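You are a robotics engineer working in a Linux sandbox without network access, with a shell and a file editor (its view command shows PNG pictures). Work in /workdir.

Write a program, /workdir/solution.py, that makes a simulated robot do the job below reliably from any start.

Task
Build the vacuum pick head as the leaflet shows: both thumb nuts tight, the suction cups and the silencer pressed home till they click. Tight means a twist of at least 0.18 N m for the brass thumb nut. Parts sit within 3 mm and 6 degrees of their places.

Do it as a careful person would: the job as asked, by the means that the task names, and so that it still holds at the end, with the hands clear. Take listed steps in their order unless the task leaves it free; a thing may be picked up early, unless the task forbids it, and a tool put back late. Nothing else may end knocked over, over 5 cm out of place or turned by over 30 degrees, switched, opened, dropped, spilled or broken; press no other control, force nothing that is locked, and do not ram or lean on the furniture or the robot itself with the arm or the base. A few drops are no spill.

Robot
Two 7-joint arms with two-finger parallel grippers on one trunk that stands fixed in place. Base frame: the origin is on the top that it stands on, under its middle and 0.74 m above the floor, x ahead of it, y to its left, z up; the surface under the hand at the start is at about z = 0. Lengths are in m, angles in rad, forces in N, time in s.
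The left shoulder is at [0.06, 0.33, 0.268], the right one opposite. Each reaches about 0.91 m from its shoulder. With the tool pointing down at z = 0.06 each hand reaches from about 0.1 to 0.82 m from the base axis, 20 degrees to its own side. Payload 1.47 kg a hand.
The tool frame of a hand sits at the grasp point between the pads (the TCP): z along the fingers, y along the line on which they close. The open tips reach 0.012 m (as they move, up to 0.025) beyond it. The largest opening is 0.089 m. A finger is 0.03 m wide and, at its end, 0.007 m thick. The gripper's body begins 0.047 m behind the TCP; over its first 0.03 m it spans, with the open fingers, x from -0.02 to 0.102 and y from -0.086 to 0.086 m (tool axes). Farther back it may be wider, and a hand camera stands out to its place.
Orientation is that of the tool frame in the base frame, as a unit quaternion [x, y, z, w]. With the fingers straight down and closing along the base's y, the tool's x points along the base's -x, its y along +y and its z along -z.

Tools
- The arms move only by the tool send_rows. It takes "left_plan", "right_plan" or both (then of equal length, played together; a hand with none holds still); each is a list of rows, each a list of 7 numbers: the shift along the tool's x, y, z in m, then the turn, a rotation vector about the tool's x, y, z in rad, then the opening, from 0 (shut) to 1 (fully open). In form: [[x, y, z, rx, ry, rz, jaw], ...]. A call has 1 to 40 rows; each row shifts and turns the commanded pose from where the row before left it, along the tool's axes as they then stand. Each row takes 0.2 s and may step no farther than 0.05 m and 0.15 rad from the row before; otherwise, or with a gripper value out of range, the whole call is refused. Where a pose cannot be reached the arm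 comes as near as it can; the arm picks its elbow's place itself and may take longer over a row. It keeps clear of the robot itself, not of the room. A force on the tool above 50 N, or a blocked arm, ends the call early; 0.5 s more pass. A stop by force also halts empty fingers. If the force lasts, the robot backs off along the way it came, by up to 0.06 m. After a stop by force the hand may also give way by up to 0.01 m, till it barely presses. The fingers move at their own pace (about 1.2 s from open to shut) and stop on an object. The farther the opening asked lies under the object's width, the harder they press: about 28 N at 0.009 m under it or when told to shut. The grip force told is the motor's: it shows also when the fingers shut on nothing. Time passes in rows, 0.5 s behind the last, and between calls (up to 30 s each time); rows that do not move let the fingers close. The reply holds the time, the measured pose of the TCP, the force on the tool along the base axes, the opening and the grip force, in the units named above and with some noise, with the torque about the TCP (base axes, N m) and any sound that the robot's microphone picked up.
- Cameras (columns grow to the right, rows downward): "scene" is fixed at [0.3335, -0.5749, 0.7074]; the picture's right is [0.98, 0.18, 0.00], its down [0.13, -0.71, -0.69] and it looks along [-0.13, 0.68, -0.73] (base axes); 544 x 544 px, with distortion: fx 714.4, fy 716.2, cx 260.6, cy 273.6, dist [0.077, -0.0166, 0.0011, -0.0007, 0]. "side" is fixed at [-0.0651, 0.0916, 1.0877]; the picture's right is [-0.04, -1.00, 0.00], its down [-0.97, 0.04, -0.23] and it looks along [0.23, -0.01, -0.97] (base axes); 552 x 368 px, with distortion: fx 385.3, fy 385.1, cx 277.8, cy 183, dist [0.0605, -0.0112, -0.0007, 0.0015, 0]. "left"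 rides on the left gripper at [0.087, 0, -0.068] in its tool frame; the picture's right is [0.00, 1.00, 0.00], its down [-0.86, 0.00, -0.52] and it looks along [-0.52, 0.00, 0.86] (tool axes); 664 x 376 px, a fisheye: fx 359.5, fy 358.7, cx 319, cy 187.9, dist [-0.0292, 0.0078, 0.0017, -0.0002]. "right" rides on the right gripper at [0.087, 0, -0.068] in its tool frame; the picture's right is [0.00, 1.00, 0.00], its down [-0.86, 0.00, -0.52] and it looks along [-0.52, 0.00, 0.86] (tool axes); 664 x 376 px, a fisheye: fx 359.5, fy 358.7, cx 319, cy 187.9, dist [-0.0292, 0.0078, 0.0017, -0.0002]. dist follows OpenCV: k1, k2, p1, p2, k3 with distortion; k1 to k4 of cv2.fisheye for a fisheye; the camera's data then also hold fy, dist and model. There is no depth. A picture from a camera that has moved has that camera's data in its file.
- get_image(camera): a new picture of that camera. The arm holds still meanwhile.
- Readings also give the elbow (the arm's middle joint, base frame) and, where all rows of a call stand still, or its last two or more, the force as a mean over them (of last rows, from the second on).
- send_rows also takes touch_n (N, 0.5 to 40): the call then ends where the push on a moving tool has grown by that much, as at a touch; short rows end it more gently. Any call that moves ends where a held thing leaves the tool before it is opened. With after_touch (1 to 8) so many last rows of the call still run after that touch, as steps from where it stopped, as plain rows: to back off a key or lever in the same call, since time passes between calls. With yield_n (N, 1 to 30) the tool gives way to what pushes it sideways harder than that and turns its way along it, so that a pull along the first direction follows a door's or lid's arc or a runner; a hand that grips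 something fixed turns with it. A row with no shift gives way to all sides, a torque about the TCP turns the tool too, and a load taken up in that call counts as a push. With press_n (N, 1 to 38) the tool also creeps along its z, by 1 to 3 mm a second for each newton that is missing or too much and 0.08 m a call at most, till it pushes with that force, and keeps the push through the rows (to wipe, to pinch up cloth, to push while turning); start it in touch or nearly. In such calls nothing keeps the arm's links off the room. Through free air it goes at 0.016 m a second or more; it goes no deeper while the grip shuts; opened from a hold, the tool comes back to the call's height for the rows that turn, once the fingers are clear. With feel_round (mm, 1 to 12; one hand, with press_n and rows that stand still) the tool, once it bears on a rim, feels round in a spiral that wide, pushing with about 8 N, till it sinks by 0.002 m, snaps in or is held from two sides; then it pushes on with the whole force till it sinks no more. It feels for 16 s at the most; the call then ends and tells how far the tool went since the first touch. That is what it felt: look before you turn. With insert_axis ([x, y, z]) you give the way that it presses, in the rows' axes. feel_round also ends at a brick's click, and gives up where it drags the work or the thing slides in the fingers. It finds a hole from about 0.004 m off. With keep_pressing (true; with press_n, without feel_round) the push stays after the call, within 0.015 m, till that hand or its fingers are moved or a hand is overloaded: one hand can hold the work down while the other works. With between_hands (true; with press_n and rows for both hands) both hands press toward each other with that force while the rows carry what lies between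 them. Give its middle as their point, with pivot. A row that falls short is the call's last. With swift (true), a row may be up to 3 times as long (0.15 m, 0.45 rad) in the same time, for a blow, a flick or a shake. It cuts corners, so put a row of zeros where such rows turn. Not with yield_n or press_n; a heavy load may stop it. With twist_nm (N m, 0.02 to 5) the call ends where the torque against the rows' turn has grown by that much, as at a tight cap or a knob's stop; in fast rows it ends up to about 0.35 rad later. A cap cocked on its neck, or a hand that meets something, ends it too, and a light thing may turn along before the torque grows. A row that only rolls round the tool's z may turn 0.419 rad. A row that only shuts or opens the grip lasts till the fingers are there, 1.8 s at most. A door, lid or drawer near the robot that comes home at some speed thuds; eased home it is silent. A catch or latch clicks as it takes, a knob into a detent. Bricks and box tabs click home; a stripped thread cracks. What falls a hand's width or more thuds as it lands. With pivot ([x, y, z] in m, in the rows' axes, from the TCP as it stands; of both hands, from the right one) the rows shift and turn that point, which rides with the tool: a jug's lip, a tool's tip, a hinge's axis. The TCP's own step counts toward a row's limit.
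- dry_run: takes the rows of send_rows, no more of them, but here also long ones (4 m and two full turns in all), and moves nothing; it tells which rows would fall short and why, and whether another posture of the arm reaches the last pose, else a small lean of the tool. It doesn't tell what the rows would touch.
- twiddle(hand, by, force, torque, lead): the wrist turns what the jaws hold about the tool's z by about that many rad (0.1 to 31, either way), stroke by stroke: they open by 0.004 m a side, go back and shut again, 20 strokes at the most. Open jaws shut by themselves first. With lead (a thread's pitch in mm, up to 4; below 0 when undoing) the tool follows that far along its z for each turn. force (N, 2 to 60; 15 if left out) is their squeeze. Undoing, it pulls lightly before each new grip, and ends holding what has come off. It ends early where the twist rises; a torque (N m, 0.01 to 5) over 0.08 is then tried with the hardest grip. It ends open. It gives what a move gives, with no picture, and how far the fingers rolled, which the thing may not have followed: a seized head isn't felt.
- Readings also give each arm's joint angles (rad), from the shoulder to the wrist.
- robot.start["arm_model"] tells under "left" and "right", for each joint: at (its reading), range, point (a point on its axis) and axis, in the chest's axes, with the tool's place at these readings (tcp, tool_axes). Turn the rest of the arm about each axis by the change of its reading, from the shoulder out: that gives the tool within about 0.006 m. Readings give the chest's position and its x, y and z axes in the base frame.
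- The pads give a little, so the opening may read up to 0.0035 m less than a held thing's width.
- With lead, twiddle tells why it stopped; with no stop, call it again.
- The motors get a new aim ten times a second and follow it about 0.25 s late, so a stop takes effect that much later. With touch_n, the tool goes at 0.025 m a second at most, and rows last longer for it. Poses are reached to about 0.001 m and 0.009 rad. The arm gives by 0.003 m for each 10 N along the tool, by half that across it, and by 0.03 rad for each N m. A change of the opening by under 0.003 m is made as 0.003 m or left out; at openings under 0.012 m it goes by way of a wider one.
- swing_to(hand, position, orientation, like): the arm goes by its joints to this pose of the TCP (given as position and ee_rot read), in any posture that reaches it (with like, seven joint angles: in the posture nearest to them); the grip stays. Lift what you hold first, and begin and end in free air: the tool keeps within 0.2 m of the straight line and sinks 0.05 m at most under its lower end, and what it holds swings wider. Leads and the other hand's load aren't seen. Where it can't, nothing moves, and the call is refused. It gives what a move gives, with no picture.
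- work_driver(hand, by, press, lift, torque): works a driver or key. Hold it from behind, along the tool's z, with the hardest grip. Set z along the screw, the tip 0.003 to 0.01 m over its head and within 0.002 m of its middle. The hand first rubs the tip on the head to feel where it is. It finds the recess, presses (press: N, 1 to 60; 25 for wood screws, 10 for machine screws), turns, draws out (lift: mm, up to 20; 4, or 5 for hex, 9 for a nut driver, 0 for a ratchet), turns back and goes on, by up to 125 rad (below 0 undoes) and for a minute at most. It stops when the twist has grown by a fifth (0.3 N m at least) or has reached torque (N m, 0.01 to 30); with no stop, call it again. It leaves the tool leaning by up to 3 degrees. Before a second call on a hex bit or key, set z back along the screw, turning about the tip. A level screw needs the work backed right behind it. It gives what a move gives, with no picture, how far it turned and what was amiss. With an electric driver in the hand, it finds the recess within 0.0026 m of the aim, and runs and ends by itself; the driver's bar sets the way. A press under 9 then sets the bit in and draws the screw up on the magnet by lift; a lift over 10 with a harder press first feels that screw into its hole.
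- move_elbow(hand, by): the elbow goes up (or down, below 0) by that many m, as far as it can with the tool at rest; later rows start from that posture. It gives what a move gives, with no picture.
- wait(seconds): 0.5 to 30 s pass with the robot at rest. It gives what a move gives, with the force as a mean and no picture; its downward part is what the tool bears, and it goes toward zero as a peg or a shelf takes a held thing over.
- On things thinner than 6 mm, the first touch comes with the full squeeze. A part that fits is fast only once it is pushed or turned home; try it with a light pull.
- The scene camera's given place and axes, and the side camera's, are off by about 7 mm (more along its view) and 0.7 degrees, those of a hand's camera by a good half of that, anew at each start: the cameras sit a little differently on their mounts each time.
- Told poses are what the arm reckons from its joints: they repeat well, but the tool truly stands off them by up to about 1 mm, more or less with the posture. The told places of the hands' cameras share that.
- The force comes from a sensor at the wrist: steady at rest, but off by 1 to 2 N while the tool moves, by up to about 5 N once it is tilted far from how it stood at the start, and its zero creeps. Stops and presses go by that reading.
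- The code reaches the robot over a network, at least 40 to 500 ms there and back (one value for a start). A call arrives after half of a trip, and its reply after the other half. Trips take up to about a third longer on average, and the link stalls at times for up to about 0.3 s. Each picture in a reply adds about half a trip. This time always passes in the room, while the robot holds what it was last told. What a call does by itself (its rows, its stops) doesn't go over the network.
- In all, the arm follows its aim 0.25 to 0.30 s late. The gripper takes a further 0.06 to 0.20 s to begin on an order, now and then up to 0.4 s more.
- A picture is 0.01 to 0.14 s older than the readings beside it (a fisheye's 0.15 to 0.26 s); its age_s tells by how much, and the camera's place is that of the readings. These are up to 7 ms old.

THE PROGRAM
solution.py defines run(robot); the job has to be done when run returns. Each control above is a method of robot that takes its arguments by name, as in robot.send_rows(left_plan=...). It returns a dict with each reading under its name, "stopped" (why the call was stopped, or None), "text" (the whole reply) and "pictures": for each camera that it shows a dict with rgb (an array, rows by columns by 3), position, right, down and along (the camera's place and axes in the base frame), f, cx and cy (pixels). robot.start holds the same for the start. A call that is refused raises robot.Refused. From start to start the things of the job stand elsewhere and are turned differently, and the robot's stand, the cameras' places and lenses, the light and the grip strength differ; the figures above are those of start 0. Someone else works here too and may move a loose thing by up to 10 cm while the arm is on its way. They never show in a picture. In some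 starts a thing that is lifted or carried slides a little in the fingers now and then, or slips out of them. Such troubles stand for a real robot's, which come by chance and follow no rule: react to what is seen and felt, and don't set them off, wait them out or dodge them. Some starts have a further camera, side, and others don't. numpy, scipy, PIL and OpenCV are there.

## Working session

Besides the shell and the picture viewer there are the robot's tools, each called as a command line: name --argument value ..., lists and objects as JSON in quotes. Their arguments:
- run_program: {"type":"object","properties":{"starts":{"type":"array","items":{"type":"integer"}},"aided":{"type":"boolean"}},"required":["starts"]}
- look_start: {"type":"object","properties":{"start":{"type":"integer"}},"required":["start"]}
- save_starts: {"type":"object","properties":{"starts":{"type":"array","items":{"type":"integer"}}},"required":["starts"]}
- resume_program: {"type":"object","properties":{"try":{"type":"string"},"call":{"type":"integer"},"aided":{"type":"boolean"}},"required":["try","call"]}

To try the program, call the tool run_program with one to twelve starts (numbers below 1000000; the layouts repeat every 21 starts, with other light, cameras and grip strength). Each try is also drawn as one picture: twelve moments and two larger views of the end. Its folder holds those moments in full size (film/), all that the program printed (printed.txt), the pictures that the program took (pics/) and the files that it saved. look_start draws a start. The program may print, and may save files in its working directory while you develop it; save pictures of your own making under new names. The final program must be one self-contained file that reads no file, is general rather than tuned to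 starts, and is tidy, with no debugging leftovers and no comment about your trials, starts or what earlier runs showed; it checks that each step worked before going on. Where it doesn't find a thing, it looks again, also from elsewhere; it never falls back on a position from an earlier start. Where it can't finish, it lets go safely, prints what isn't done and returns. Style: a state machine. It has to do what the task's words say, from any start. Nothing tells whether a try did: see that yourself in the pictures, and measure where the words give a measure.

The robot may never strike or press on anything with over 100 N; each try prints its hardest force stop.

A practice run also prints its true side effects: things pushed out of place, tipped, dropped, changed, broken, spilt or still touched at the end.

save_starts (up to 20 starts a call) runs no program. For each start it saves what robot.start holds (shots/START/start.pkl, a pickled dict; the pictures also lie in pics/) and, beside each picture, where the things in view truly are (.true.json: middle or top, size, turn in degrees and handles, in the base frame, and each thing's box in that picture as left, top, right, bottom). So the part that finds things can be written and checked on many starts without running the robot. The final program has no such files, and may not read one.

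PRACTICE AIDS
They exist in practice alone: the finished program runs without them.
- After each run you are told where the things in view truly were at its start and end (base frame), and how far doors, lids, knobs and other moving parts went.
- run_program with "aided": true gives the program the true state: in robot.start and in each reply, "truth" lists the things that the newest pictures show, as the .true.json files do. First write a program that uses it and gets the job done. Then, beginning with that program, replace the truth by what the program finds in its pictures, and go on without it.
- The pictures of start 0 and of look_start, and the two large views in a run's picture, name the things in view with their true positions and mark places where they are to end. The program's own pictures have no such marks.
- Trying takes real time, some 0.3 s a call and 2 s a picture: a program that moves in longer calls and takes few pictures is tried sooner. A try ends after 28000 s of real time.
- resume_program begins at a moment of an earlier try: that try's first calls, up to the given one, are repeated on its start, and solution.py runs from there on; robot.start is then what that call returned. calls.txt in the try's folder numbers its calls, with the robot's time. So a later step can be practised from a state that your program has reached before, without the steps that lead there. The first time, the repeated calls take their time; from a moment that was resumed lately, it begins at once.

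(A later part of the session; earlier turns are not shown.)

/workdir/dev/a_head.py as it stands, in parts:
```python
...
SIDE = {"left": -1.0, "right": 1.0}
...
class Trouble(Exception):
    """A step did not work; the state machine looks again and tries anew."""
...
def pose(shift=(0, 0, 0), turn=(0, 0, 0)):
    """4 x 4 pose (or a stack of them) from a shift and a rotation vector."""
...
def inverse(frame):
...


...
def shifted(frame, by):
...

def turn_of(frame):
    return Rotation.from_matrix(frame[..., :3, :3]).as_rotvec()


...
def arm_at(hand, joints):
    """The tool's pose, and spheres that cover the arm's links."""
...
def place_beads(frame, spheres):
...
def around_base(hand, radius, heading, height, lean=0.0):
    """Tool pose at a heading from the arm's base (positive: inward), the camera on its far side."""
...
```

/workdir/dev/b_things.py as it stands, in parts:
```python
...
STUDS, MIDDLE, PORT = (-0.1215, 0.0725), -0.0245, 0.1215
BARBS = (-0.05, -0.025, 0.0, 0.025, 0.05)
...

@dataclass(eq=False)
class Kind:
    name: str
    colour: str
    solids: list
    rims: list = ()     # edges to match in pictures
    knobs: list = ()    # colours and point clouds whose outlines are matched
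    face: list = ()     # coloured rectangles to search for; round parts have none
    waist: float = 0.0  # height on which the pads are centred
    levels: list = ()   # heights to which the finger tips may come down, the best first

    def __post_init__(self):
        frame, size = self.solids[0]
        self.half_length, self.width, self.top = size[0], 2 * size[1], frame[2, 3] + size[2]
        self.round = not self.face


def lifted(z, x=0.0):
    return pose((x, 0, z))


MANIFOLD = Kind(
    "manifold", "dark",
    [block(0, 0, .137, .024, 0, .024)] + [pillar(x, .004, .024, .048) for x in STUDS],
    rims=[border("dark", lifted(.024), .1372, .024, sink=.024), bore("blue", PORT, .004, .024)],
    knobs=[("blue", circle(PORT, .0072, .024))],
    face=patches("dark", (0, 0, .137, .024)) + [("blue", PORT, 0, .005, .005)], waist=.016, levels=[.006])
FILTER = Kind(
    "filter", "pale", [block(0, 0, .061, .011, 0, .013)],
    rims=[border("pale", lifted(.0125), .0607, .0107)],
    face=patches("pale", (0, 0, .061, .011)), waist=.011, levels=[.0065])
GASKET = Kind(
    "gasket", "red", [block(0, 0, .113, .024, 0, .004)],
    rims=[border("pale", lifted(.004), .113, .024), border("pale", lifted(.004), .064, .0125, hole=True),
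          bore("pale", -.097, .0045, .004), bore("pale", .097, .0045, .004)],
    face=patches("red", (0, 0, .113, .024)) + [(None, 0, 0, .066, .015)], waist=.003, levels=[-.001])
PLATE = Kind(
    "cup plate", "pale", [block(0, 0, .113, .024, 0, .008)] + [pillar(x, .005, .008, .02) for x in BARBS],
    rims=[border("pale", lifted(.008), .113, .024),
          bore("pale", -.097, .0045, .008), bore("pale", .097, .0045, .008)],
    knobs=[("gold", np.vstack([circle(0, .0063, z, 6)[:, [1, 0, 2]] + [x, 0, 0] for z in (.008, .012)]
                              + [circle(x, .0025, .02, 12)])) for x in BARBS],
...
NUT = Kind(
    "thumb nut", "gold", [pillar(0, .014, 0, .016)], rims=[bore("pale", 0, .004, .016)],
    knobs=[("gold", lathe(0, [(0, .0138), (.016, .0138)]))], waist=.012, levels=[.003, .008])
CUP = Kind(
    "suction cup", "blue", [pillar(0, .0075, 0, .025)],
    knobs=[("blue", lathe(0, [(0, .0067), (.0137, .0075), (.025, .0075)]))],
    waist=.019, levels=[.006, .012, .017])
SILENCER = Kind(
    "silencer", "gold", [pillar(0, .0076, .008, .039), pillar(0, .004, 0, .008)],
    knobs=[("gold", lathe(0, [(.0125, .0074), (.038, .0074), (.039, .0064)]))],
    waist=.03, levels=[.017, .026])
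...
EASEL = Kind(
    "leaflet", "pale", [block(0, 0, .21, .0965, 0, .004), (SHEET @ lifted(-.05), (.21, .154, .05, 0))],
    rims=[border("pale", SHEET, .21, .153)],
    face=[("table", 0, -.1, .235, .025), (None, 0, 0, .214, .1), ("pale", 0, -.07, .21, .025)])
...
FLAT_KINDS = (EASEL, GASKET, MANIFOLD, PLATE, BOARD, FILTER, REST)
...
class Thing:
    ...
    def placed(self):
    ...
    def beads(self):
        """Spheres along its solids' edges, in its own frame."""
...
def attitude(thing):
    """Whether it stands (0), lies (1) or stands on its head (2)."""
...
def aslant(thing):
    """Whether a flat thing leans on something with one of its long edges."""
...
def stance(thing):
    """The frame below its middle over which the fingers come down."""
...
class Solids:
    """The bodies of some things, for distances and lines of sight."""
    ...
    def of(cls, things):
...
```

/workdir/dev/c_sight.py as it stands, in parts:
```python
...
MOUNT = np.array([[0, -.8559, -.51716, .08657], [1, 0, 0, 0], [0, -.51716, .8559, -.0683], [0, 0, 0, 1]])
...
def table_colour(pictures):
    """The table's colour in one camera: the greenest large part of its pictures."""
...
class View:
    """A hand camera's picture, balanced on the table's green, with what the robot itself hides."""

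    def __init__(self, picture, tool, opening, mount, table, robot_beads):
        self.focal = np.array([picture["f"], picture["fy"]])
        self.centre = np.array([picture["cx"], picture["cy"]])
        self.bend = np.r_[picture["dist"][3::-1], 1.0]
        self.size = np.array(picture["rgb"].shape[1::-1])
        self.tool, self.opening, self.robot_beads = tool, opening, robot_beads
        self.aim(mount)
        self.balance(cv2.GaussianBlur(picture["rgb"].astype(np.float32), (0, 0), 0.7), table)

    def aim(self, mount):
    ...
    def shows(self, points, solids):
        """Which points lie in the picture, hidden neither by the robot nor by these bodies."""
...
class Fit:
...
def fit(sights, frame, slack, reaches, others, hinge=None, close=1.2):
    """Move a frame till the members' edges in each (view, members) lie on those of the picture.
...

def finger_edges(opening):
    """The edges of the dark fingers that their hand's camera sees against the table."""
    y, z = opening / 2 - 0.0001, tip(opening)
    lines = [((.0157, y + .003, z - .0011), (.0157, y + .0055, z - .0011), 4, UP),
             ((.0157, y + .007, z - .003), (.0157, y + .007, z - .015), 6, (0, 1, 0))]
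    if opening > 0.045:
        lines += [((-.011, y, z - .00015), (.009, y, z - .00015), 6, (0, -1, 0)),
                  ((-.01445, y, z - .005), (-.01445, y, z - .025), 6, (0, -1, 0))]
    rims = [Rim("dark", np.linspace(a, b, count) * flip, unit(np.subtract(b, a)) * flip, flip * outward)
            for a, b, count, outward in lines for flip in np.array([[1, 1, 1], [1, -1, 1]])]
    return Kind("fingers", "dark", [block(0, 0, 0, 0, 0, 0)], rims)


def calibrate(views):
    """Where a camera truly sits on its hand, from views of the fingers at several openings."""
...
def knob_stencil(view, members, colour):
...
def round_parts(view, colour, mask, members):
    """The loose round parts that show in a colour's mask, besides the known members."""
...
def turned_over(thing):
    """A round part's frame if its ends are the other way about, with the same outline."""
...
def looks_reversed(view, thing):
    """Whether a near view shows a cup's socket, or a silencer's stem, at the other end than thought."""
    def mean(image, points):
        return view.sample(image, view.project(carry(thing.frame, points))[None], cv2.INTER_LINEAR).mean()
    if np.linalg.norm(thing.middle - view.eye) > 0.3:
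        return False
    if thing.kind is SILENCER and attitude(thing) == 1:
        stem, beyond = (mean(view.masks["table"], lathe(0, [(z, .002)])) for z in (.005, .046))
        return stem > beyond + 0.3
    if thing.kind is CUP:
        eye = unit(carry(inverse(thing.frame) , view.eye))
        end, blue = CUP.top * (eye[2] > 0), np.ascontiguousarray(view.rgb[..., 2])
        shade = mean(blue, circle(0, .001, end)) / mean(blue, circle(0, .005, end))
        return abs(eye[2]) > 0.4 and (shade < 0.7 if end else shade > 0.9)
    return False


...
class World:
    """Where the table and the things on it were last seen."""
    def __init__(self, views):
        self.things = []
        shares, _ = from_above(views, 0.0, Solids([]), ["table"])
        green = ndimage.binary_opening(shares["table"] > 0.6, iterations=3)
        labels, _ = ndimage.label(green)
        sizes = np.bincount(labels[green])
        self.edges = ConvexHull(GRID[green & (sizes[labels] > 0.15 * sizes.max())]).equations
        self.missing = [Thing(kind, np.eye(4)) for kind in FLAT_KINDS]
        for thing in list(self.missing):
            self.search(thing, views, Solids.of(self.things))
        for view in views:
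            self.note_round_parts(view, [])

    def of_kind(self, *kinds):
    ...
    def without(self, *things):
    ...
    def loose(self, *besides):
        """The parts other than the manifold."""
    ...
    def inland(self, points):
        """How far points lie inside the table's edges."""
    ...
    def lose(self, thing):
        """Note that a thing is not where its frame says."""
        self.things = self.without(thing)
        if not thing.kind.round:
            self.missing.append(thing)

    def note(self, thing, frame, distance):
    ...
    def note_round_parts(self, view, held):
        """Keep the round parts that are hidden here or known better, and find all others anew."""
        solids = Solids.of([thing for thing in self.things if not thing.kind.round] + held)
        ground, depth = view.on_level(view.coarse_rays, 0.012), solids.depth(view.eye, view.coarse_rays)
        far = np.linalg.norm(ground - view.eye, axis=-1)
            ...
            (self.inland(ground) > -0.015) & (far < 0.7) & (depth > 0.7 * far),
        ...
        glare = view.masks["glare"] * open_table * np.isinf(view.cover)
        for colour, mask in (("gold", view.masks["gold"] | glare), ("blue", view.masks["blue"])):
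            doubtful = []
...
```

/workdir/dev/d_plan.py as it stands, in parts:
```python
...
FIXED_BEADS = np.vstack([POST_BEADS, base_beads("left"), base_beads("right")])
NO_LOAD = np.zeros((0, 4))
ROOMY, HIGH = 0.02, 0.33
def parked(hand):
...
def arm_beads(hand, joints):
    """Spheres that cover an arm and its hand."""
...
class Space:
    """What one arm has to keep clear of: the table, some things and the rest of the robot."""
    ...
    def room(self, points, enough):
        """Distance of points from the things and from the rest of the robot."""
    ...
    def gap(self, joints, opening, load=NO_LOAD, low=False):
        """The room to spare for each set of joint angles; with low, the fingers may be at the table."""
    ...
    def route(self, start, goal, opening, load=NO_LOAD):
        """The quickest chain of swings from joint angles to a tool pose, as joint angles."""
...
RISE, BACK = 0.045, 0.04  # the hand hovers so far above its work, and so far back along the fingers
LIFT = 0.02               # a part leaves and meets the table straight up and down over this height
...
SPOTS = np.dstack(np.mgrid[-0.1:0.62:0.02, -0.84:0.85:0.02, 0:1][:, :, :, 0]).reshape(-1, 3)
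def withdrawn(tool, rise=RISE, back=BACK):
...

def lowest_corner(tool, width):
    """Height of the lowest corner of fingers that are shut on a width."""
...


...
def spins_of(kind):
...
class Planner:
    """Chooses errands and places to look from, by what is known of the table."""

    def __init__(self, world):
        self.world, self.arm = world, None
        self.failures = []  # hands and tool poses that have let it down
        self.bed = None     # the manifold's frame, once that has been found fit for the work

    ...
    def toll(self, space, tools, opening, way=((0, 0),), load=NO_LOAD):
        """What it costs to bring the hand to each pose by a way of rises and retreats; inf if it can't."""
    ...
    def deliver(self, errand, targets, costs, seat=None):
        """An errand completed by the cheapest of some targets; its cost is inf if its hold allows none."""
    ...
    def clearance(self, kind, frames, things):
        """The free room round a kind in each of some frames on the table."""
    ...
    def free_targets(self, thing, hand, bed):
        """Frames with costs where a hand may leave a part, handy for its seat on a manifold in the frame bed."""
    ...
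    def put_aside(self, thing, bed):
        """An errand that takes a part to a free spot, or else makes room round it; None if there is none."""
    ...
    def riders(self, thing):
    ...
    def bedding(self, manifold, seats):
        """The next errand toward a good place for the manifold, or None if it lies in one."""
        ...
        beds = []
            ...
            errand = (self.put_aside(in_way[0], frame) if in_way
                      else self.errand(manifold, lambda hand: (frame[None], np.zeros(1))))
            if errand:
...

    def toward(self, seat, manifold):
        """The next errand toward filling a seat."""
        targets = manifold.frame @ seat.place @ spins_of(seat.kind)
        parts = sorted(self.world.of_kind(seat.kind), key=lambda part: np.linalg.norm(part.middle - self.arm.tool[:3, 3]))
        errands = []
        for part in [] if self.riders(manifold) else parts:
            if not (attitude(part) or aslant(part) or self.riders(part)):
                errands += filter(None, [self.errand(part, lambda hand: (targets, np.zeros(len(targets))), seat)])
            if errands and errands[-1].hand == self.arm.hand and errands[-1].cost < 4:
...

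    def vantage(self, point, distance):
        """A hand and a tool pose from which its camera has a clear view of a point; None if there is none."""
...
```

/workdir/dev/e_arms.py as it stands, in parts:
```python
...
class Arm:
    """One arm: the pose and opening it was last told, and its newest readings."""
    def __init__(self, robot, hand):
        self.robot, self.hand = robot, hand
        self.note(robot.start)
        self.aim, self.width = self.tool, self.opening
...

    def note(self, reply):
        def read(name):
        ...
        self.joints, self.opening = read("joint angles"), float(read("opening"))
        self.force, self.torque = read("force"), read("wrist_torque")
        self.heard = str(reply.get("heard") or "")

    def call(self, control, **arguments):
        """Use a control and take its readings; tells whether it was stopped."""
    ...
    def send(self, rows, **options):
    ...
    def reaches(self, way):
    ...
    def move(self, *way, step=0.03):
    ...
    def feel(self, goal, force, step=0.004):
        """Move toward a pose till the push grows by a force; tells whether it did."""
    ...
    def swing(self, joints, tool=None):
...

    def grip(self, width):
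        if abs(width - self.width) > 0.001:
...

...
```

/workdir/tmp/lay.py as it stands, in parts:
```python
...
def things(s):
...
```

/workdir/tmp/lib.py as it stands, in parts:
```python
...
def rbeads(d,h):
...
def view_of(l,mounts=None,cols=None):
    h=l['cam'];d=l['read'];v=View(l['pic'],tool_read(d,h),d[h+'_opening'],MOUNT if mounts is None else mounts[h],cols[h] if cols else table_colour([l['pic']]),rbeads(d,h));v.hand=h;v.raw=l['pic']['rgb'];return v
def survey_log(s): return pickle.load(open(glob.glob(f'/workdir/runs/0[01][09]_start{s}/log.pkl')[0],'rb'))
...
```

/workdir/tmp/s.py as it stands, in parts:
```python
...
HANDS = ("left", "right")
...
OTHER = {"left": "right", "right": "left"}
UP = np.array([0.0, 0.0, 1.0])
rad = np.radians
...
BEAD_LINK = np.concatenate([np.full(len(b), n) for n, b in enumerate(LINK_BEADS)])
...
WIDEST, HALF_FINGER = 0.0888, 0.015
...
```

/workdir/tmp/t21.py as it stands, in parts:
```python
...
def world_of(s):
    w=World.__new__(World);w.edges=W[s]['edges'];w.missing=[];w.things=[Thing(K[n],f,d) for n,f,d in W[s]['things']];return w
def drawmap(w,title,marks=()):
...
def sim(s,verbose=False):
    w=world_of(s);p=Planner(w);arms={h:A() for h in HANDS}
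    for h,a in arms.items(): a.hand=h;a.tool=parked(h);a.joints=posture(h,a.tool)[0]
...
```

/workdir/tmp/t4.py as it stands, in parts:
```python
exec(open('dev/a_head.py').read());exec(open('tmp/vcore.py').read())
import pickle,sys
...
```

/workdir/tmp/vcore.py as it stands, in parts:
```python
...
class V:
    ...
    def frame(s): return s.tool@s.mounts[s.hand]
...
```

```bash
cd /workdir; python - <<'EOF'
p='dev/b_things.py';s=open(p).read()
old=s[s.index("@dataclass(eq=False)\nclass Seat:"):s.index("@dataclass(eq=False)\nclass Thing:")]
new='''@dataclass(eq=False)
class Seat:
    """A part's place along the manifold, and the heights of its underside on the way there."""
    name: str
    kind: Kind
    x: float
    entry: float  # where it meets the manifold if it is off centre
    sunk: float   # how deep the hand brings it before it is let go, pressed or turned
    home: float

    @property
    def place(self):
        return lifted(self.home, self.x)


SEATS = ([Seat("filter in its pocket", FILTER, MIDDLE, .024, .0175, .0145),
          Seat("gasket over the studs", GASKET, MIDDLE, .048, .024, .024),
          Seat("cup plate over the studs", PLATE, MIDDLE, .048, .028, .028)]
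         + [Seat(f"thumb nut {n + 1} tight", NUT, x, .048, .0434, .036) for n, x in enumerate(STUDS)]
         + [Seat(f"suction cup {n + 1} clicked home", CUP, MIDDLE + x, .048, .0402, .0402)
            for n, x in enumerate(BARBS)]
         + [Seat("silencer clicked home", SILENCER, PORT, .024, .017, .016)])


'''
s=s.replace(old,new)
open(p,'w').write(s)

p='dev/c_sight.py';s=open(p).read()
old=s[s.index("        for colour, mask in ((\"gold\", view.masks[\"gold\"] | glare)"):]
new='''        masks = {"gold": view.masks["gold"] | glare, "blue": view.masks["blue"]}
        doubtful = []
        for thing in self.of_kind(NUT, SILENCER, CUP):
            far = np.linalg.norm(thing.middle - view.eye)
            if far < 0.65 and view.shows(carry(thing.frame, thing.kind.knobs[0][1]), solids).mean() > 0.8:
                inside = knob_stencil(view, thing.placed(), thing.kind.colour) > 0
                if masks[thing.kind.colour][inside].mean() < 0.3 or view.masks["table"][inside].mean() > 0.3:
                    self.lose(thing)
                elif far < max(1.2 * thing.seen_from, 0.3):
                    self.things.remove(thing)
                    doubtful.append(thing)
        for colour, mask in masks.items():
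            members = [member for thing in self.things + held for member in thing.placed()]
            found = round_parts(view, colour, mask * area, members)
            for old in (thing for thing in doubtful if thing.kind.colour == colour):
                rivals = [new for new in found if new.fresh and np.linalg.norm(old.middle - new.middle) < 0.025]
                if all(new.seen_from > max(1.2 * old.seen_from, 0.3) for new in rivals):
                    found = [new for new in found if new not in rivals] + [old]
                for new in rivals:
                    if new.kind is old.kind and np.linalg.norm(old.middle - new.middle) < 0.009 \\
                            and new.frame[:3, 2] @ old.frame[:3, 2] < -0.7:
                        new.frame = turned_over(new)
            for thing in found:
                if thing.fresh and looks_reversed(view, thing):
                    thing.frame = turned_over(thing)
            self.things += found

    def check_seat(self, view, manifold, seat):
        """Measure how high the part on a seat stands, or strike it off if it is not there."""
        height = manifold.fitted.pop(seat)
        found = fit([(view, [(seat.kind, np.eye(4))])], manifold.frame @ lifted(height, seat.x),
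                    (.001, .001, .005, 0, .02 * (not seat.kind.round), .005), (10, 5, 3, 2), Solids.of(self.things))
        place = inverse(manifold.frame) @ found.frame
        if found.quality > 0.4 and np.hypot(place[0, 3] - seat.x, place[1, 3]) < 0.003 and abs(place[2, 0]) < 0.025:
            manifold.fitted[seat] = place[2, 3]
        elif not seat.kind.round:
            self.things.append(Thing(seat.kind, found.frame))
'''
s=s.replace(old,new)
s=s.replace('''        self.things = self.without(thing)
        if not thing.kind.round:
            self.missing.append(thing)
''','''        self.things, self.lost_at[thing.kind] = self.without(thing), thing.middle * [1, 1, 0]
        if not thing.kind.round:
            self.missing.append(thing)
''')
s=s.replace('''        self.things = []
        shares, _''','''        self.things, self.lost_at = [], {}
        shares, _''')
s=s.replace("carry(inverse(thing.frame) , view.eye)","carry(inverse(thing.frame), view.eye)")
s=s.replace('''def finger_edges(opening):''','''def fit_held(view, thing):
    """Fit a part between the pads, which leave it free to slide and to pitch."""
    sideways = 0.0 if thing.kind.round else 1.0
    slack = (.003, .0005 * sideways, .002, 0, .04, .005 * sideways)
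    return fit([(view, thing.members())], thing.frame, slack, (14, 7, 3, 2), Solids([]), view.tool, close=1.8)


def finger_edges(opening):''')
open(p,'w').write(s)

p='dev/d_plan.py';s=open(p).read()
s=s.replace('''    def toward(self, seat, manifold):
        """The next errand toward filling a seat."""
        targets = manifold.frame @ seat.place @ spins_of(seat.kind)
        parts = sorted(self.world.of_kind(seat.kind), key=lambda part: np.linalg.norm(part.middle - self.arm.tool[:3, 3]))
        errands = []
''','''    def toward(self, seat, manifold):
        """The next errand toward filling a seat, or toward finishing the part that is on it."""
        targets = manifold.frame @ seat.place @ spins_of(seat.kind)
        parts = sorted(self.world.of_kind(seat.kind), key=lambda part: np.linalg.norm(part.middle - self.arm.tool[:3, 3]))
        if seat in manifold.fitted:
            parts = [Thing(seat.kind, manifold.frame @ lifted(manifold.fitted[seat], seat.x), fresh=manifold.fresh)]
        errands = []
''')
s=s.replace('''    def vantage(self, point, distance):''','''    def renewed(self, errand, manifold):
        """An errand whose part is in the hand, with its target checked or chosen anew."""
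        errand, seat, options = replace(errand, cost=0.0), errand.seat, []
        if seat and manifold and not self.riders(manifold):
            options = [self.deliver(errand, manifold.frame @ seat.place @ spins_of(seat.kind), 0.0, seat)]
        elif not seat and errand.target is not None:
            spot = stance(Thing(errand.thing.kind, errand.target))
            if self.clearance(errand.thing.kind, spot, self.world.things) > 0.003:
                options = [self.deliver(errand, errand.target[None], 0.0)]
        if not options or np.isinf(options[0].cost):
            bed = manifold.frame if manifold else errand.thing.frame
            options = [self.deliver(errand, *self.free_targets(errand.thing, errand.hand, bed))]
        if np.isinf(options[0].cost):
            raise Trouble(f"there is no place to leave the {errand.thing.kind.name}")
        return options[0]

    def lookout(self, errand):
        """The pose from which to look at a target: to one side of it if the part would hide it."""
        hover = withdrawn(errand.place)
        if errand.thing.kind.round:
            return hover
        tools = hover @ pose([(0, 0.076, 0), (0, -0.076, 0), (0, 0, 0)])
        load = place_beads(errand.hold, errand.thing.beads())
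        space = self.space(errand.hand, self.world.things)
        return tools[np.argmin(self.toll(space, tools, errand.thing.kind.width, load=load) + [0, 0, 10])]

    def vantage(self, point, distance):''')
open(p,'w').write(s)

p='dev/e_arms.py';s=open(p).read()
s=s.replace('''    def grip(self, width):''','''    def travel(self, space, tool, load=NO_LOAD):
        *stops, end = space.route(self.joints, tool, self.opening, load)
        for joints in stops:
            self.swing(joints)
        self.swing(end, tool)

    def press(self, force, feeling):
        """Push straight down; if feeling, feel round for the way in first."""
        options = {"feel_round": 4} if feeling else {}
        self.send([np.zeros(6)] * (5 if feeling else 12), press_n=force,
                  insert_axis=(-self.aim[2, :3]).tolist(), **options)

    def roll(self, angle, step, lead=0.0, **options):
        """Turn about the fingers' axis, following a thread's lead; tells whether it was stopped."""
        count = int(np.ceil(abs(angle) / step))
        row = np.array([0, 0, lead / (2 * np.pi), 0, 0, 1]) * angle / count
        self.aim = self.aim @ pose(row[:3] * count, row[3:] * count)
        return self.send([row] * count, **options)

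    def grips(self, kind):
        return self.width == 0 and abs(self.opening - kind.width) < 0.004

    def grip(self, width):''')
s=s.replace('''        self.heard = str(reply.get("heard") or "")
''','''        self.clicked |= "snap" in str(reply.get("heard"))
''')
s=s.replace('''        self.robot, self.hand = robot, hand
''','''        self.robot, self.hand, self.clicked = robot, hand, False
''')
open(p,'w').write(s)
EOF
cat > dev/f_job.py <<'EOF'


# ----------------------------------------------------------------- the job

SURVEY_STOPS = [(64, 0.014), (11, 0.03), (-42, 0.06), (-95, WIDEST)]  # headings, and openings for calibrating
LEAD, TIGHT = 0.00125, 0.3  # of the studs' thread, and the twist given to the nuts
PUSH = {CUP: 24, SILENCER: 26}
MOST_TROUBLES, MOST_STEPS = 14, 160  # for each seat


class State(enum.Enum):
    SURVEY = enum.auto()    # look over the whole table and calibrate the hand cameras
    CHOOSE = enum.auto()    # decide on the next errand
    SEARCH = enum.auto()    # look elsewhere for a part that is missing
    APPROACH = enum.auto()  # hover over the errand's part and look at it
    GRASP = enum.auto()
    CARRY = enum.auto()     # bring the part over its target and look at both
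    SET_DOWN = enum.auto()
    INSERT = enum.auto()
    PRESS = enum.auto()
    SCREW = enum.auto()
    RELEASE = enum.auto()   # let go, back off and see whether the part stays
    RECOVER = enum.auto()
    FINISH = enum.auto()
    END = enum.auto()


def distance(one, other):
    return np.linalg.norm(one[:3, 3] - other[:3, 3])


class Job:
    """The state machine. One arm works at a time; the other one is parked."""

    def __init__(self, robot):
        self.arms = {hand: Arm(robot, hand) for hand in HANDS}
        self.arm = self.arms["right"]
        self.world = self.planner = self.errand = self.view = None
        self.todo = list(SEATS)
        self.holding = self.fast = False
        self.way_out = []  # poses that lead the hand from its work back into free air
        self.leads = {}    # for each missing kind, the places that have yet to be looked at
        self.troubles = self.steps = self.tries = 0

    def run(self):
        state = State.SURVEY
        while state is not State.END:
            self.steps += 1
            if self.troubles > MOST_TROUBLES or self.steps > MOST_STEPS:
                state = State.FINISH
            try:
                state = getattr(self, state.name.lower())()
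            except Trouble as trouble:
                print(f"{state.name}: {trouble}")
                self.troubles += 1
                state = State.END if state is State.FINISH else State.RECOVER
        print("Not done: " + ", ".join(seat.name for seat in self.todo) if self.todo else "The pick head is built.")

    # What the states share.

    @property
    def manifold(self):
        return next(iter(self.world.of_kind(MANIFOLD)), None)

    def snapshot(self, arm):
        """A picture with the pose, the opening and the parts of the robot that go with it."""
        picture, other = arm.picture(), self.arms[OTHER[arm.hand]]
        own = arm_at(arm.hand, arm.joints)[1][BEAD_LINK < 3]
        return picture, arm.tool, arm.opening, np.vstack([FIXED_BEADS, arm_beads(other.hand, other.joints), own])

    def look(self):
        arm, errand = self.arm, self.errand
        self.view = View(*self.snapshot(arm), arm.mount, arm.tint)
        if self.holding:
            errand.thing.frame = arm.tool @ errand.hold
            found = fit_held(self.view, errand.thing)
            if found.quality > 0.5:
                errand.thing.frame, errand.hold = found.frame, inverse(arm.tool) @ found.frame
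        self.world.look(self.view, [errand.thing] * self.holding)

    def travel(self, hand, tool):
        if hand != self.arm.hand:
            self.travel(self.arm.hand, parked(self.arm.hand))
            self.arm = self.planner.arm = self.arms[hand]
        load = place_beads(self.errand.hold, self.errand.thing.beads()) if self.holding else NO_LOAD
        self.arm.travel(self.planner.space(hand, self.world.things), tool, load)

    def descend(self, way, goal):
        """Go down to a goal by some poses, if the arm can; the same poses will lead it out again."""
        if not self.arm.reaches([*way, goal]):
            self.blame(goal, "the arm cannot go all the way down")
        self.way_out = way[::-1]
        self.arm.move(*way)

    def back_off(self):
        way, self.way_out = self.way_out, []
        if way:
            self.arm.move(*way)

    def blame(self, tool, why):
        """Give up on a tool pose, so that the planner prefers others."""
        self.planner.failures.append((self.arm.hand, tool))
        raise Trouble(why)

    def check_grip(self):
        if not self.arm.grips(self.errand.thing.kind):
            raise Trouble(f"the {self.errand.thing.kind.name} is not in the fingers")

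    def short_of(self, height):
        """How far the held part's underside is above a height."""
        return self.arm.tool[2, 3] - self.errand.place[2, 3] + self.errand.seat.home - height

    def lacking(self):
        """The kinds of which fewer are known than the job still needs, the most urgent first."""
        fitted = self.manifold.fitted if self.manifold else {}
        needed = [MANIFOLD] + [seat.kind for seat in self.todo if seat not in fitted]
        return [kind for kind in dict.fromkeys(needed) if len(self.world.of_kind(kind)) < needed.count(kind)]

    # The states. Each returns the next one.

    def survey(self):
        for arm in self.arms.values():
            arm.move(shifted(arm.aim, max(HIGH - arm.aim[2, 3], 0.001) * UP))
        self.arm, other = sorted(self.arms.values(), key=lambda arm: arm.joints[0])
        views = []
        for arm, idle, stops in ((other, self.arm, SURVEY_STOPS), (self.arm, other, SURVEY_STOPS[::-1])):
            idle.travel(Space(idle.hand, [], arm.joints), parked(idle.hand))
            shots = []
            for heading, opening in stops:
                tool = around_base(arm.hand, 0.33, rad(heading + 7 * self.troubles), HIGH, rad(12))
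                arm.travel(Space(arm.hand, [], idle.joints), tool)
                arm.grip(opening)
                shots.append(self.snapshot(arm))
            arm.tint = table_colour([shot[0] for shot in shots])
            seen = [View(*shot, MOUNT, arm.tint) for shot in shots]
            arm.mount = calibrate(seen)
            for view in seen:
                view.aim(arm.mount)
            views += seen
        self.world = World(views)
        self.planner = Planner(self.world, self.arm)
        return State.CHOOSE

    def choose(self):
        if not self.todo:
            return State.FINISH
        self.leads = {kind: self.leads.get(kind) for kind in self.lacking()}
        if any(leads != [] for leads in self.leads.values()):
            return State.SEARCH
        seat, manifold = self.todo[0], self.manifold
        if not manifold or not (seat in manifold.fitted or self.world.of_kind(seat.kind)):
            print(f"No {seat.kind.name if manifold else MANIFOLD.name} is to be found.")
            return State.FINISH
        self.errand = self.planner.bedding(manifold, self.todo) or self.planner.toward(seat, manifold)
        hover = withdrawn(self.errand.pick)
        if not (self.view and self.errand.hand == self.arm.hand and alike(hover, self.view.tool)):
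            return State.APPROACH
        if not self.errand.thing.fresh:
            self.blame(self.errand.pick, f"the {self.errand.thing.kind.name} does not show clearly")
        return State.GRASP

    def search(self):
        kind = next(kind for kind, leads in self.leads.items() if leads != [])
        leads = self.leads[kind] = self.leads[kind] or self.planner.leads(kind)
        while leads:
            point, far = leads[0]
            vantage = self.planner.vantage(point, far)
            leads[:] = [(other, span) for other, span in leads if span != far or np.linalg.norm(other - point) > 0.05]
            if vantage:
                self.travel(*vantage)
                self.arm.grip(WIDEST)
                self.look()
                points = np.array([point] + [other for other, _ in leads])
                shown = self.view.shows(points, Solids.of(self.world.of_kind(*FLAT_KINDS)))[1:]
                leads[:] = [(other, span) for (other, span), seen in zip(leads, shown)
                            if not seen or np.linalg.norm(other - self.view.eye) > span + 0.16]
                break
        return State.CHOOSE

    def approach(self):
        self.travel(self.errand.hand, withdrawn(self.errand.pick))
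        self.arm.grip(self.errand.opening)
        self.look()
        return State.CHOOSE

    def grasp(self):
        arm, errand, manifold = self.arm, self.errand, self.manifold
        pick, kind = errand.pick, errand.thing.kind
        arm.grip(errand.opening)
        self.descend([withdrawn(pick), withdrawn(pick, 0), withdrawn(pick, 0, BACK / 2)], pick)
        if arm.feel(pick, 4) and distance(arm.tool, pick) > 0.002:
            self.blame(pick, f"the fingers met something above the {kind.name}")
        arm.grip(0)
        if not arm.grips(kind):
            self.blame(pick, f"the fingers shut on {arm.opening:.4f} m instead of the {kind.name}")
        errand.hold = shifted(errand.hold, carry(inverse(arm.tool), pick[:3, 3]) * [1, 0, 1])
        self.holding, self.fast, self.tries, arm.clicked = True, False, 0, False
        self.world.things = self.world.without(errand.thing)
        if self.todo[0] in manifold.fitted and errand.thing is not manifold and kind is self.todo[0].kind:
            del manifold.fitted[self.todo[0]]
            if errand.seat:
                errand.target = shifted(arm.aim @ errand.hold, (errand.seat.home - errand.thing.frame[2, 3]) * UP)
                return State.INSERT
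        self.way_out = [withdrawn(pick, RISE if pick[2, 3] > 0.05 else LIFT, 0), withdrawn(pick)]
        self.back_off()
        self.check_grip()
        return State.CARRY

    def carry(self):
        self.tries += 1
        if self.tries > 4 and self.errand.seat:
            self.errand = self.planner.renewed(replace(self.errand, seat=None, target=None), self.manifold)
        planned = self.errand.place
        self.travel(self.errand.hand, self.planner.lookout(self.errand))
        self.check_grip()
        self.look()
        self.errand = errand = self.planner.renewed(self.errand, self.manifold)
        if not alike(errand.place, planned):
            return State.CARRY
        if errand.seat and not self.manifold.fresh:
            self.blame(planned, "the manifold does not show clearly")
        return State.INSERT if errand.seat else State.SET_DOWN

    def set_down(self):
        place = self.errand.place
        self.descend([withdrawn(place), withdrawn(place, LIFT, 0), withdrawn(place, 0.008, 0)], place)
        self.check_grip()
        self.arm.feel(shifted(place, -0.003 * UP), 3, 0.002)
        if self.arm.tool[2, 3] > place[2, 3] + 0.006:
            self.errand.target = None
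            self.blame(place, f"the {self.errand.thing.kind.name} met something above the table")
        return State.RELEASE

    def insert(self):
        arm, seat, place = self.arm, self.errand.seat, self.errand.place
        sunk = shifted(place, (seat.sunk - seat.home) * UP)
        if self.short_of(seat.entry) > 0.01:
            entry = withdrawn(place, seat.entry - seat.home + 0.004, 0)
            self.descend([withdrawn(place), withdrawn(place, RISE, 0), entry], sunk)
        self.way_out = [withdrawn(place, RISE, 0), withdrawn(place)]
        self.check_grip()
        if self.short_of(seat.sunk) > 0:
            arm.feel(shifted(sunk, -0.002 * UP), 3, 0.002)
        if seat.kind is not CUP and self.short_of(seat.sunk) > 0.0015:
            arm.press(8, feeling=True)
        self.check_grip()
        if seat.kind is not CUP and self.short_of(seat.sunk) > 0.002:
            self.blame(place, f"the {seat.kind.name} stays {1000 * self.short_of(seat.sunk):.1f} mm too high")
        self.fast = seat.kind not in (NUT, CUP, SILENCER)
        return State.RELEASE if self.fast else State.SCREW if seat.kind is NUT else State.PRESS

    def press(self):
        arm, seat = self.arm, self.errand.seat
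        arm.press(PUSH[seat.kind], feeling=seat.kind is CUP)
        if not arm.clicked and self.short_of(seat.home) < 0.004:
            arm.press(PUSH[seat.kind] + 8, feeling=False)
        if not arm.clicked and not arm.feel(shifted(arm.aim, 0.005 * UP), 4, 0.0005):
            self.blame(self.errand.place, f"the {seat.kind.name} did not click and comes off")
        self.fast = True
        return State.RELEASE

    def screw(self):
        arm, errand, seat = self.arm, self.errand, self.errand.seat
        first, last = self.planner.stroke(arm, errand.opening)
        free_turn = 2 * np.pi * self.short_of(seat.home) / LEAD
        lowest, turned = errand.place[2, 3], 0.0
        self.holding, self.way_out = False, [withdrawn(errand.place)]
        self.manifold.fitted[seat] = seat.sunk
        while turned < free_turn + 20:
            start, angle = arm.joints[6], last - arm.joints[6]
            lead = np.clip(2 * np.pi * (arm.aim[2, 3] - lowest) / max(angle, 0.1), 0, LEAD)
            stopped = angle > 0.1 and arm.roll(angle, 0.4 if turned + angle < free_turn - 3 else 0.2, lead, twist_nm=0.12)
            turned += arm.joints[6] - start
            for _ in range(10 * stopped):
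                if arm.torque[2] > TIGHT:
                    break
                arm.roll(0.05, 0.025)
            self.manifold.fitted[seat] = max(seat.home, seat.sunk - LEAD * turned / (2 * np.pi))
            if stopped and arm.torque[2] > 0.8 * TIGHT:
                self.holding = self.fast = True
                return State.RELEASE
            arm.grip(NUT.width + 0.009)
            arm.roll(first - arm.joints[6], 0.41)
            arm.grip(0)
            self.check_grip()
        raise Trouble("the thumb nut does not draw tight")

    def release(self):
        arm, errand, manifold = self.arm, self.errand, self.manifold
        thing, seat = errand.thing, errand.seat
        self.holding, self.way_out = False, [withdrawn(arm.aim, 0), withdrawn(arm.aim)]
        if seat:
            manifold.fitted[seat] = seat.home
        else:
            thing.frame = stance(replace(thing, frame=errand.target)) if aslant(thing) else errand.target
            self.world.things.append(thing)
        arm.grip(errand.opening)
        self.back_off()
        self.look()
        if seat:
            self.world.check_seat(self.view, manifold, seat)
            if abs(manifold.fitted.get(seat, 1) - seat.home) > 0.003:
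                raise Trouble(f"the {seat.kind.name} does not show in its place")
            manifold.fitted[seat] = seat.home
            self.todo.remove(seat)
            self.troubles = self.steps = 0
            self.planner.failures.clear()
        return State.CHOOSE

    def recover(self):
        arm = self.arm
        arm.call("wait", seconds=0.5)
        if not self.planner:
            return State.SURVEY
        if self.holding and not arm.grips(self.errand.thing.kind):
            self.holding = False
            self.errand.thing.frame = arm.tool @ self.errand.hold
            self.world.lose(self.errand.thing)
        if not self.holding and arm.width == 0:
            arm.grip(max(self.errand.opening, arm.opening + 0.007))
        self.back_off()
        if self.holding:
            self.errand = self.planner.renewed(self.errand, self.manifold)
            return State.CARRY
        self.look()
        return State.CHOOSE

    def finish(self):
        arm = self.arm
        if self.holding:
            start = arm.aim
            arm.feel(shifted(start, -min(start[2, 3], 0.15) * UP), 3)
            self.holding, self.way_out = False, [withdrawn(arm.aim, 0), withdrawn(arm.aim)]
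        if arm.width == 0:
            arm.grip(arm.opening + 0.01)
        self.back_off()
        if self.planner:
            self.travel(arm.hand, parked(arm.hand))
        return State.END


def run(robot):
    Job(robot).run()
EOF
python - <<'EOF'
p='/workdir/dev/d_plan.py';s=open(p).read()
s=s.replace('''    def __init__(self, world):
        self.world, self.arm = world, None
''','''    def __init__(self, world, arm):
        self.world, self.arm = world, arm
''')
s=s.replace('''def lowest_corner(tool, width):''','''def alike(one, other):
    """Whether two tool poses are so near that what was seen from one holds for the other."""
    change = inverse(one) @ other
    return np.linalg.norm(change[:3, 3]) < 0.03 and np.linalg.norm(turn_of(change)) < 0.4


def lowest_corner(tool, width):''')
s+='''
    def leads(self, kind):
        """Points at which a missing kind may be found, each with the distance to look from."""
        world = self.world
        centre = world.lost_at.get(kind, self.arm.tool[:3, 3])
        points = SPOTS[(world.inland(SPOTS) > 0.01) & (self.space(self.arm.hand, world.of_kind(EASEL)).room(SPOTS, 0.02) > 0.01)]
        points = points[np.argsort(np.linalg.norm(points - centre, axis=1))][::3] + 0.01 * UP
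        suspects = [thing.middle for thing in world.loose() if kind.round and thing.kind.round and thing.seen_from > 0.3]
        suspects.sort(key=lambda point: -min(np.linalg.norm(point - thing.middle) for thing in world.things
                                             if thing.seen_from > 0) - 0)
        return ([(centre, 0.2)] * (kind in world.lost_at) + [(point, 0.11) for point in suspects]
                + [(point, far) for far in (0.26, 0.15) for point in points])

    def stroke(self, arm, opening):
        """The last joint's angles between which the hand can roll where it stands."""
        angles = np.arange(-2.8, 2.81, 0.1)
        joints = np.c_[np.tile(arm.joints[:6], (len(angles), 1)), angles]
        blocked = angles[self.space(arm.hand, self.world.things).gap(joints, opening) < 0.001]
        now = arm.joints[6]
        return (min(now, max(blocked[blocked < now], default=-2.9) + 0.1),
                max(now, min(blocked[blocked > now], default=2.9) - 0.1))
'''
s=s.replace('''        suspects = [thing.middle for thing in world.loose() if kind.round and thing.kind.round and thing.seen_from > 0.3]
        suspects.sort(key=lambda point: -min(np.linalg.norm(point - thing.middle) for thing in world.things
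                                             if thing.seen_from > 0) - 0)
        return ([(centre, 0.2)] * (kind in world.lost_at) + [(point, 0.11) for point in suspects]
''','''        suspects = [thing for thing in world.loose() if kind.round and thing.kind.round and thing.seen_from > 0.3]
        suspects.sort(key=lambda thing: (thing.kind.colour != kind.colour, -thing.seen_from))
        return ([(centre, 0.2)] * (kind in world.lost_at) + [(thing.middle, 0.11) for thing in suspects]
''')
open(p,'w').write(s)
p='/workdir/dev/c_sight.py';s=open(p).read()
s=s.replace("def __init__(self, picture, tool, opening, mount, table, robot_beads):","def __init__(self, picture, tool, opening, robot_beads, mount, table):")
open(p,'w').write(s)
p='/workdir/tmp/lib.py';s=open(p).read()
s=s.replace("d[h+'_opening'],MOUNT if mounts is None else mounts[h],cols[h] if cols else table_colour([l['pic']]),rbeads(d,h))","d[h+'_opening'],rbeads(d,h),MOUNT if mounts is None else mounts[h],cols[h] if cols else table_colour([l['pic']]))")
open(p,'w').write(s)
p='/workdir/tmp/t21.py';s=open(p).read()
s=s.replace("Planner(w)","Planner(w,None)").replace("w.missing=[];","w.missing=[];w.lost_at={};")
open(p,'w').write(s)
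EOF
```

```text
(no output)
```

```bash
cd /workdir; python - <<'EOF'
import pickle
d=pickle.load(open('shots/0/start.pkl','rb'))
print([j['range'] for j in d['arm_model']['left']['joints']] if 'joints' in d['arm_model']['left'] else d['arm_model']['left'])
p='dev/f_job.py';s=open(p).read()
s=s.replace("self.holding = self.fast = False","self.holding = False")
s=s.replace('''        self.holding, self.fast, self.tries, arm.clicked = True, False, 0, False
        self.world.things = self.world.without(errand.thing)
        if self.todo[0] in manifold.fitted and errand.thing is not manifold and kind is self.todo[0].kind:
            del manifold.fitted[self.todo[0]]
            if errand.seat:
                errand.target = shifted(arm.aim @ errand.hold, (errand.seat.home - errand.thing.frame[2, 3]) * UP)
                return State.INSERT
''','''        self.holding, self.tries, arm.clicked = True, 0, False
        if errand.thing not in self.world.things:
            height = self.manifold.fitted.pop(errand.seat)
            errand.target = shifted(arm.aim @ errand.hold, (errand.seat.home - height) * UP)
            return State.INSERT
        self.world.things.remove(errand.thing)
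''')
s=s.replace("        arm, errand, manifold = self.arm, self.errand, self.manifold\n        pick, kind","        arm, errand = self.arm, self.errand\n        pick, kind")
s=s.replace('''        self.fast = seat.kind not in (NUT, CUP, SILENCER)
        return State.RELEASE if self.fast else State.SCREW if seat.kind is NUT else State.PRESS
''','''        return State.SCREW if seat.kind is NUT else State.PRESS if seat.kind in PUSH else State.RELEASE
''')
s=s.replace("        self.fast = True\n","")
s=s.replace("                self.holding = self.fast = True\n","")
s=s.replace('''        way, self.way_out = self.way_out, []
        if way:
''','''        way, self.way_out = [tool for tool in self.way_out if tool[2, 3] > self.arm.aim[2, 3] + 0.001], []
        if way:
''')
s=s.replace("start, angle = arm.joints[6], last - arm.joints[6]","start, angle = arm.wrist, last - arm.wrist")
s=s.replace("turned += arm.joints[6] - start","turned += arm.wrist - start")
s=s.replace("arm.roll(first - arm.joints[6], 0.41)","arm.roll(first - arm.wrist, 0.41)")
open(p,'w').write(s)
p='dev/e_arms.py';s=open(p).read()
s=s.replace('''        self.force, self.torque =''','''        self.wrist = SIDE[self.hand] * self.joints[6]  # grows as the tool turns about its z
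        self.force, self.torque =''')
s=s.replace("count = int(np.ceil(abs(angle) / step))","count = int(abs(angle) / step) + 1")
open(p,'w').write(s)
p='dev/d_plan.py';s=open(p).read()
old=s[s.index("    def stroke(self"):]
new='''    def stroke(self, arm, opening):
        """The wrist's angles between which the hand can roll where it stands."""
        angles = np.arange(-2.8, 2.81, 0.1)
        joints = np.c_[np.tile(arm.joints[:6], (len(angles), 1)), SIDE[arm.hand] * angles]
        blocked = angles[self.space(arm.hand, self.world.things).gap(joints, opening) < 0.001]
        return (min(arm.wrist, max(blocked[blocked < arm.wrist], default=-2.9) + 0.1),
                max(arm.wrist, min(blocked[blocked > arm.wrist], default=2.9) - 0.1))
'''
s=s.replace(old,new)
old=s[s.index("    def toward(self"):s.index("    def renewed(self")]
new='''    def toward(self, seat, manifold):
        """The next errand toward filling a seat, or toward finishing the part that is on it."""
        def to_seat(part):
            return self.errand(part, lambda hand: (manifold.frame @ seat.place @ spins_of(seat.kind), 0.0), seat)

        parts = sorted(self.world.of_kind(seat.kind), key=lambda part: distance(part.frame, self.arm.tool))
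        errands = []
        if seat in manifold.fitted:
            height, parts = manifold.fitted.pop(seat), []
            errands = [to_seat(Thing(seat.kind, manifold.frame @ lifted(height, seat.x), fresh=manifold.fresh))]
            manifold.fitted[seat] = height
        for part in [] if self.riders(manifold) else parts:
            if not (attitude(part) or aslant(part) or self.riders(part)):
                errands.append(to_seat(part))
                if errands[-1] and errands[-1].hand == self.arm.hand and errands[-1].cost < 4:
                    break
        if any(errands):
            return min(filter(None, errands), key=lambda errand: errand.cost)
        for part in self.riders(manifold) or parts:
            errand = self.put_aside(part, manifold.frame)
            if errand:
                return errand
        self.bed = None
        raise Trouble(f"there is no way to bring a {seat.kind.name} to its seat")

'''
s=s.replace(old,new)
s=s.replace("lambda hand: (frame[None], np.zeros(1))","lambda hand: (frame[None], 0.0)")
open(p,'w').write(s)
p='dev/f_job.py';s=open(p).read()
d='''def distance(one, other):
    return np.linalg.norm(one[:3, 3] - other[:3, 3])


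'''
s=s.replace(d,'');open(p,'w').write(s)
p='dev/a_head.py';s=open(p).read()
s=s.replace("def turn_of(frame):",d+"def turn_of(frame):");open(p,'w').write(s)
EOF
cat > dev/z_log.py <<'EOF'


# ---- development logging (not part of the final program)
import pickle, time, traceback
def run(robot):
    log=[]; last={}; tr=open('trace.txt','w',buffering=1); cpu=[time.process_time()]
    def say(*a): print(f"{last.get('clock',0):7.1f}",*a,file=tr)
    def f3(v): return '['+' '.join(f'{x:.4f}' for x in v)+']'
    class R:
        Refused=robot.Refused; start=robot.start
        def __getattr__(s,n):
            def f(**k):
                r=getattr(robot,n)(**k)
                if 'left_position' in r: last.update({a:v for a,v in r.items() if a not in('pictures','truth','text')})
                h=k.get('hand') or k.get('camera') or ('left' if 'left_plan' in k else 'right')
                if n=='get_image':
                    p=dict(r['pictures'][h]); p['png']=cv2.imencode('.png',p.pop('rgb'))[1]
                    log.append(dict(cam=h,pic=p,read=dict(last),truth=r.get('truth'),before=snap())); say('  picture',len(log)-1)
                elif n=='dry_run':
                    if 'every row is in reach' not in r['text']: say('  dry_run',r['text'][:300].replace('\n',' '))
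                elif n!='wait':
                    o={a:b for a,b in k.items() if a in('touch_n','press_n','feel_round','twist_nm')}
                    ex={a:b for a,b in r.items() if not a.startswith(('left','right','chest','stopped')) and a not in('text','truth','pictures','clock')}
                    say('  ',n,h[0],len(k.get(h+'_plan',[])),o or '',f3(r[h+'_position']),r[h+'_force'],r[h+'_wrist_torque'],r[h+'_opening'],np.round(r[h+'_joint angles'],1).tolist(),(r['stopped'] or '')[:110],ex or '')
                    if n=='swing_to' and np.abs(np.array(r[h+'_joint angles'])-k['like']).max()>.2: say('  POSTURE OFF',np.round(k['like'],1))
                return r
            return f
    job=Job(R())
    def pack(t): return dict(kind=t.kind.name,frame=t.frame.copy(),seen_from=t.seen_from,fresh=t.fresh,fitted={SEATS.index(s):z for s,z in t.fitted.items()})
    def snap():
        w=job.world; e=job.errand
        if not w: return None
        return dict(things=[pack(t) for t in w.things],missing=[pack(t) for t in w.missing],edges=w.edges,held=pack(e.thing) if job.holding else None,hold=e.hold.copy() if job.holding else None,todo=len(job.todo),mounts={h:a.mount for h,a in job.arms.items()},tints={h:a.tint for h,a in job.arms.items()})
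    look=job.look
    def look2():
        look(); log[-1]['after']=snap()
    job.look=look2
    for st in State:
        if st is State.END: continue
        def wrap_state(fn,name):
            def g():
                say(name); t=time.process_time()
                try: nxt=fn()
                except Trouble as x: say('TROUBLE',name,x); print(f"[{last.get('clock',0):.0f} p{len(log)-1}]",end=' '); raise
                finally: cpu.append(time.process_time()-t)
                e=job.errand
                if name=='CHOOSE' and nxt in(State.APPROACH,State.GRASP): say('  errand',e.hand,e.thing.kind.name,'att',attitude(e.thing),'->',e.seat.name if e.seat else 'aside',f'cost {e.cost:.1f} open {e.opening:.3f} lean {np.degrees(np.arcsin(e.pick[2,0])):.0f}',f3(e.pick[:3,3]),f3(e.target[:3,3]),f'cpu {cpu[-1]:.1f}')
                return nxt
            return g
        setattr(job,st.name.lower(),wrap_state(getattr(job,st.name.lower()),st.name))
    try: job.run()
    except Exception: traceback.print_exc(limit=-4,file=tr); print(traceback.format_exc(limit=-3))
    print(f"clock {last.get('clock')} pictures {len(log)} cpu {sum(cpu[1:]):.0f}")
    pickle.dump(log,open('log.pkl','wb'))
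EOF
cat > build.sh <<'EOF'
#!/bin/sh
# build.sh [final]
cd /workdir
if [ "$1" = final ]; then cat dev/[a-f]_*.py > solution.py; else cat dev/[a-f]_*.py dev/z_log.py > solution.py; fi
python -m pyflakes solution.py 2>/dev/null; python -c "import ast;ast.parse(open('solution.py').read())"; wc -l solution.py
EOF
chmod +x build.sh; ./build.sh; export OMP_NUM_THREADS=1; python tmp/t21.py tmp/m.png 10 19
```

```text
{'at': [-1.0266, -0.25639, 0.83828, 2.07118, 0.19844, 1.25227, 2.87508], 'range': [[-3.05433, 3.05433], [-2.02458, 2.05949], [-3.05433, 3.05433], [-0.05236, 3.15905], [-3.05433, 3.05433], [-1.65806, 3.10669], [-3.05433, 3.05433]], 'point': [[0.06, 0.33, 0.0], [0.06, 0.33, 0.0], [0.0215, 0.2664, 0.2835], [0.0725, 0.2753, 0.2924], [0.4131, 0.3531, 0.2565], [0.4131, 0.3531, 0.2565], [0.4861, 0.3733, 0.1593]], 'axis': [[0.0, 0.0, -1.0], [-0.8555, 0.5178, 0.0], [0.1313, 0.2169, -0.9673], [-0.1997, 0.9615, 0.1885], [-0.915, -0.2519, 0.3153], [-0.2649, 0.9643, 0.0015], [0.0025, -0.0009, 1.0]], 'slides': [False, False, False, False, False, False, False], 'tcp': [0.4857, 0.3734, 0.0095], 'tool_axes': [[-1.0, -0.0016, 0.0025], [-0.0016, 1.0, 0.0009], [-0.0025, 0.0009, -1.0]]}
1976 solution.py
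10 6s n=12 sw=30 Lman* Lfil@15 Rgas Rpla Rnut Rnut Rcup Rcup@-15 Rcup Rcup Rcup@-15 Rsil@-15
19 11s n=13 sw=38 Lman*@-15 Lfil Lgas Lpla Rnut Rnut*@-15 Rnut Rcup@-15 Lcup Lcup Lcup Lcup Lsil@15
```

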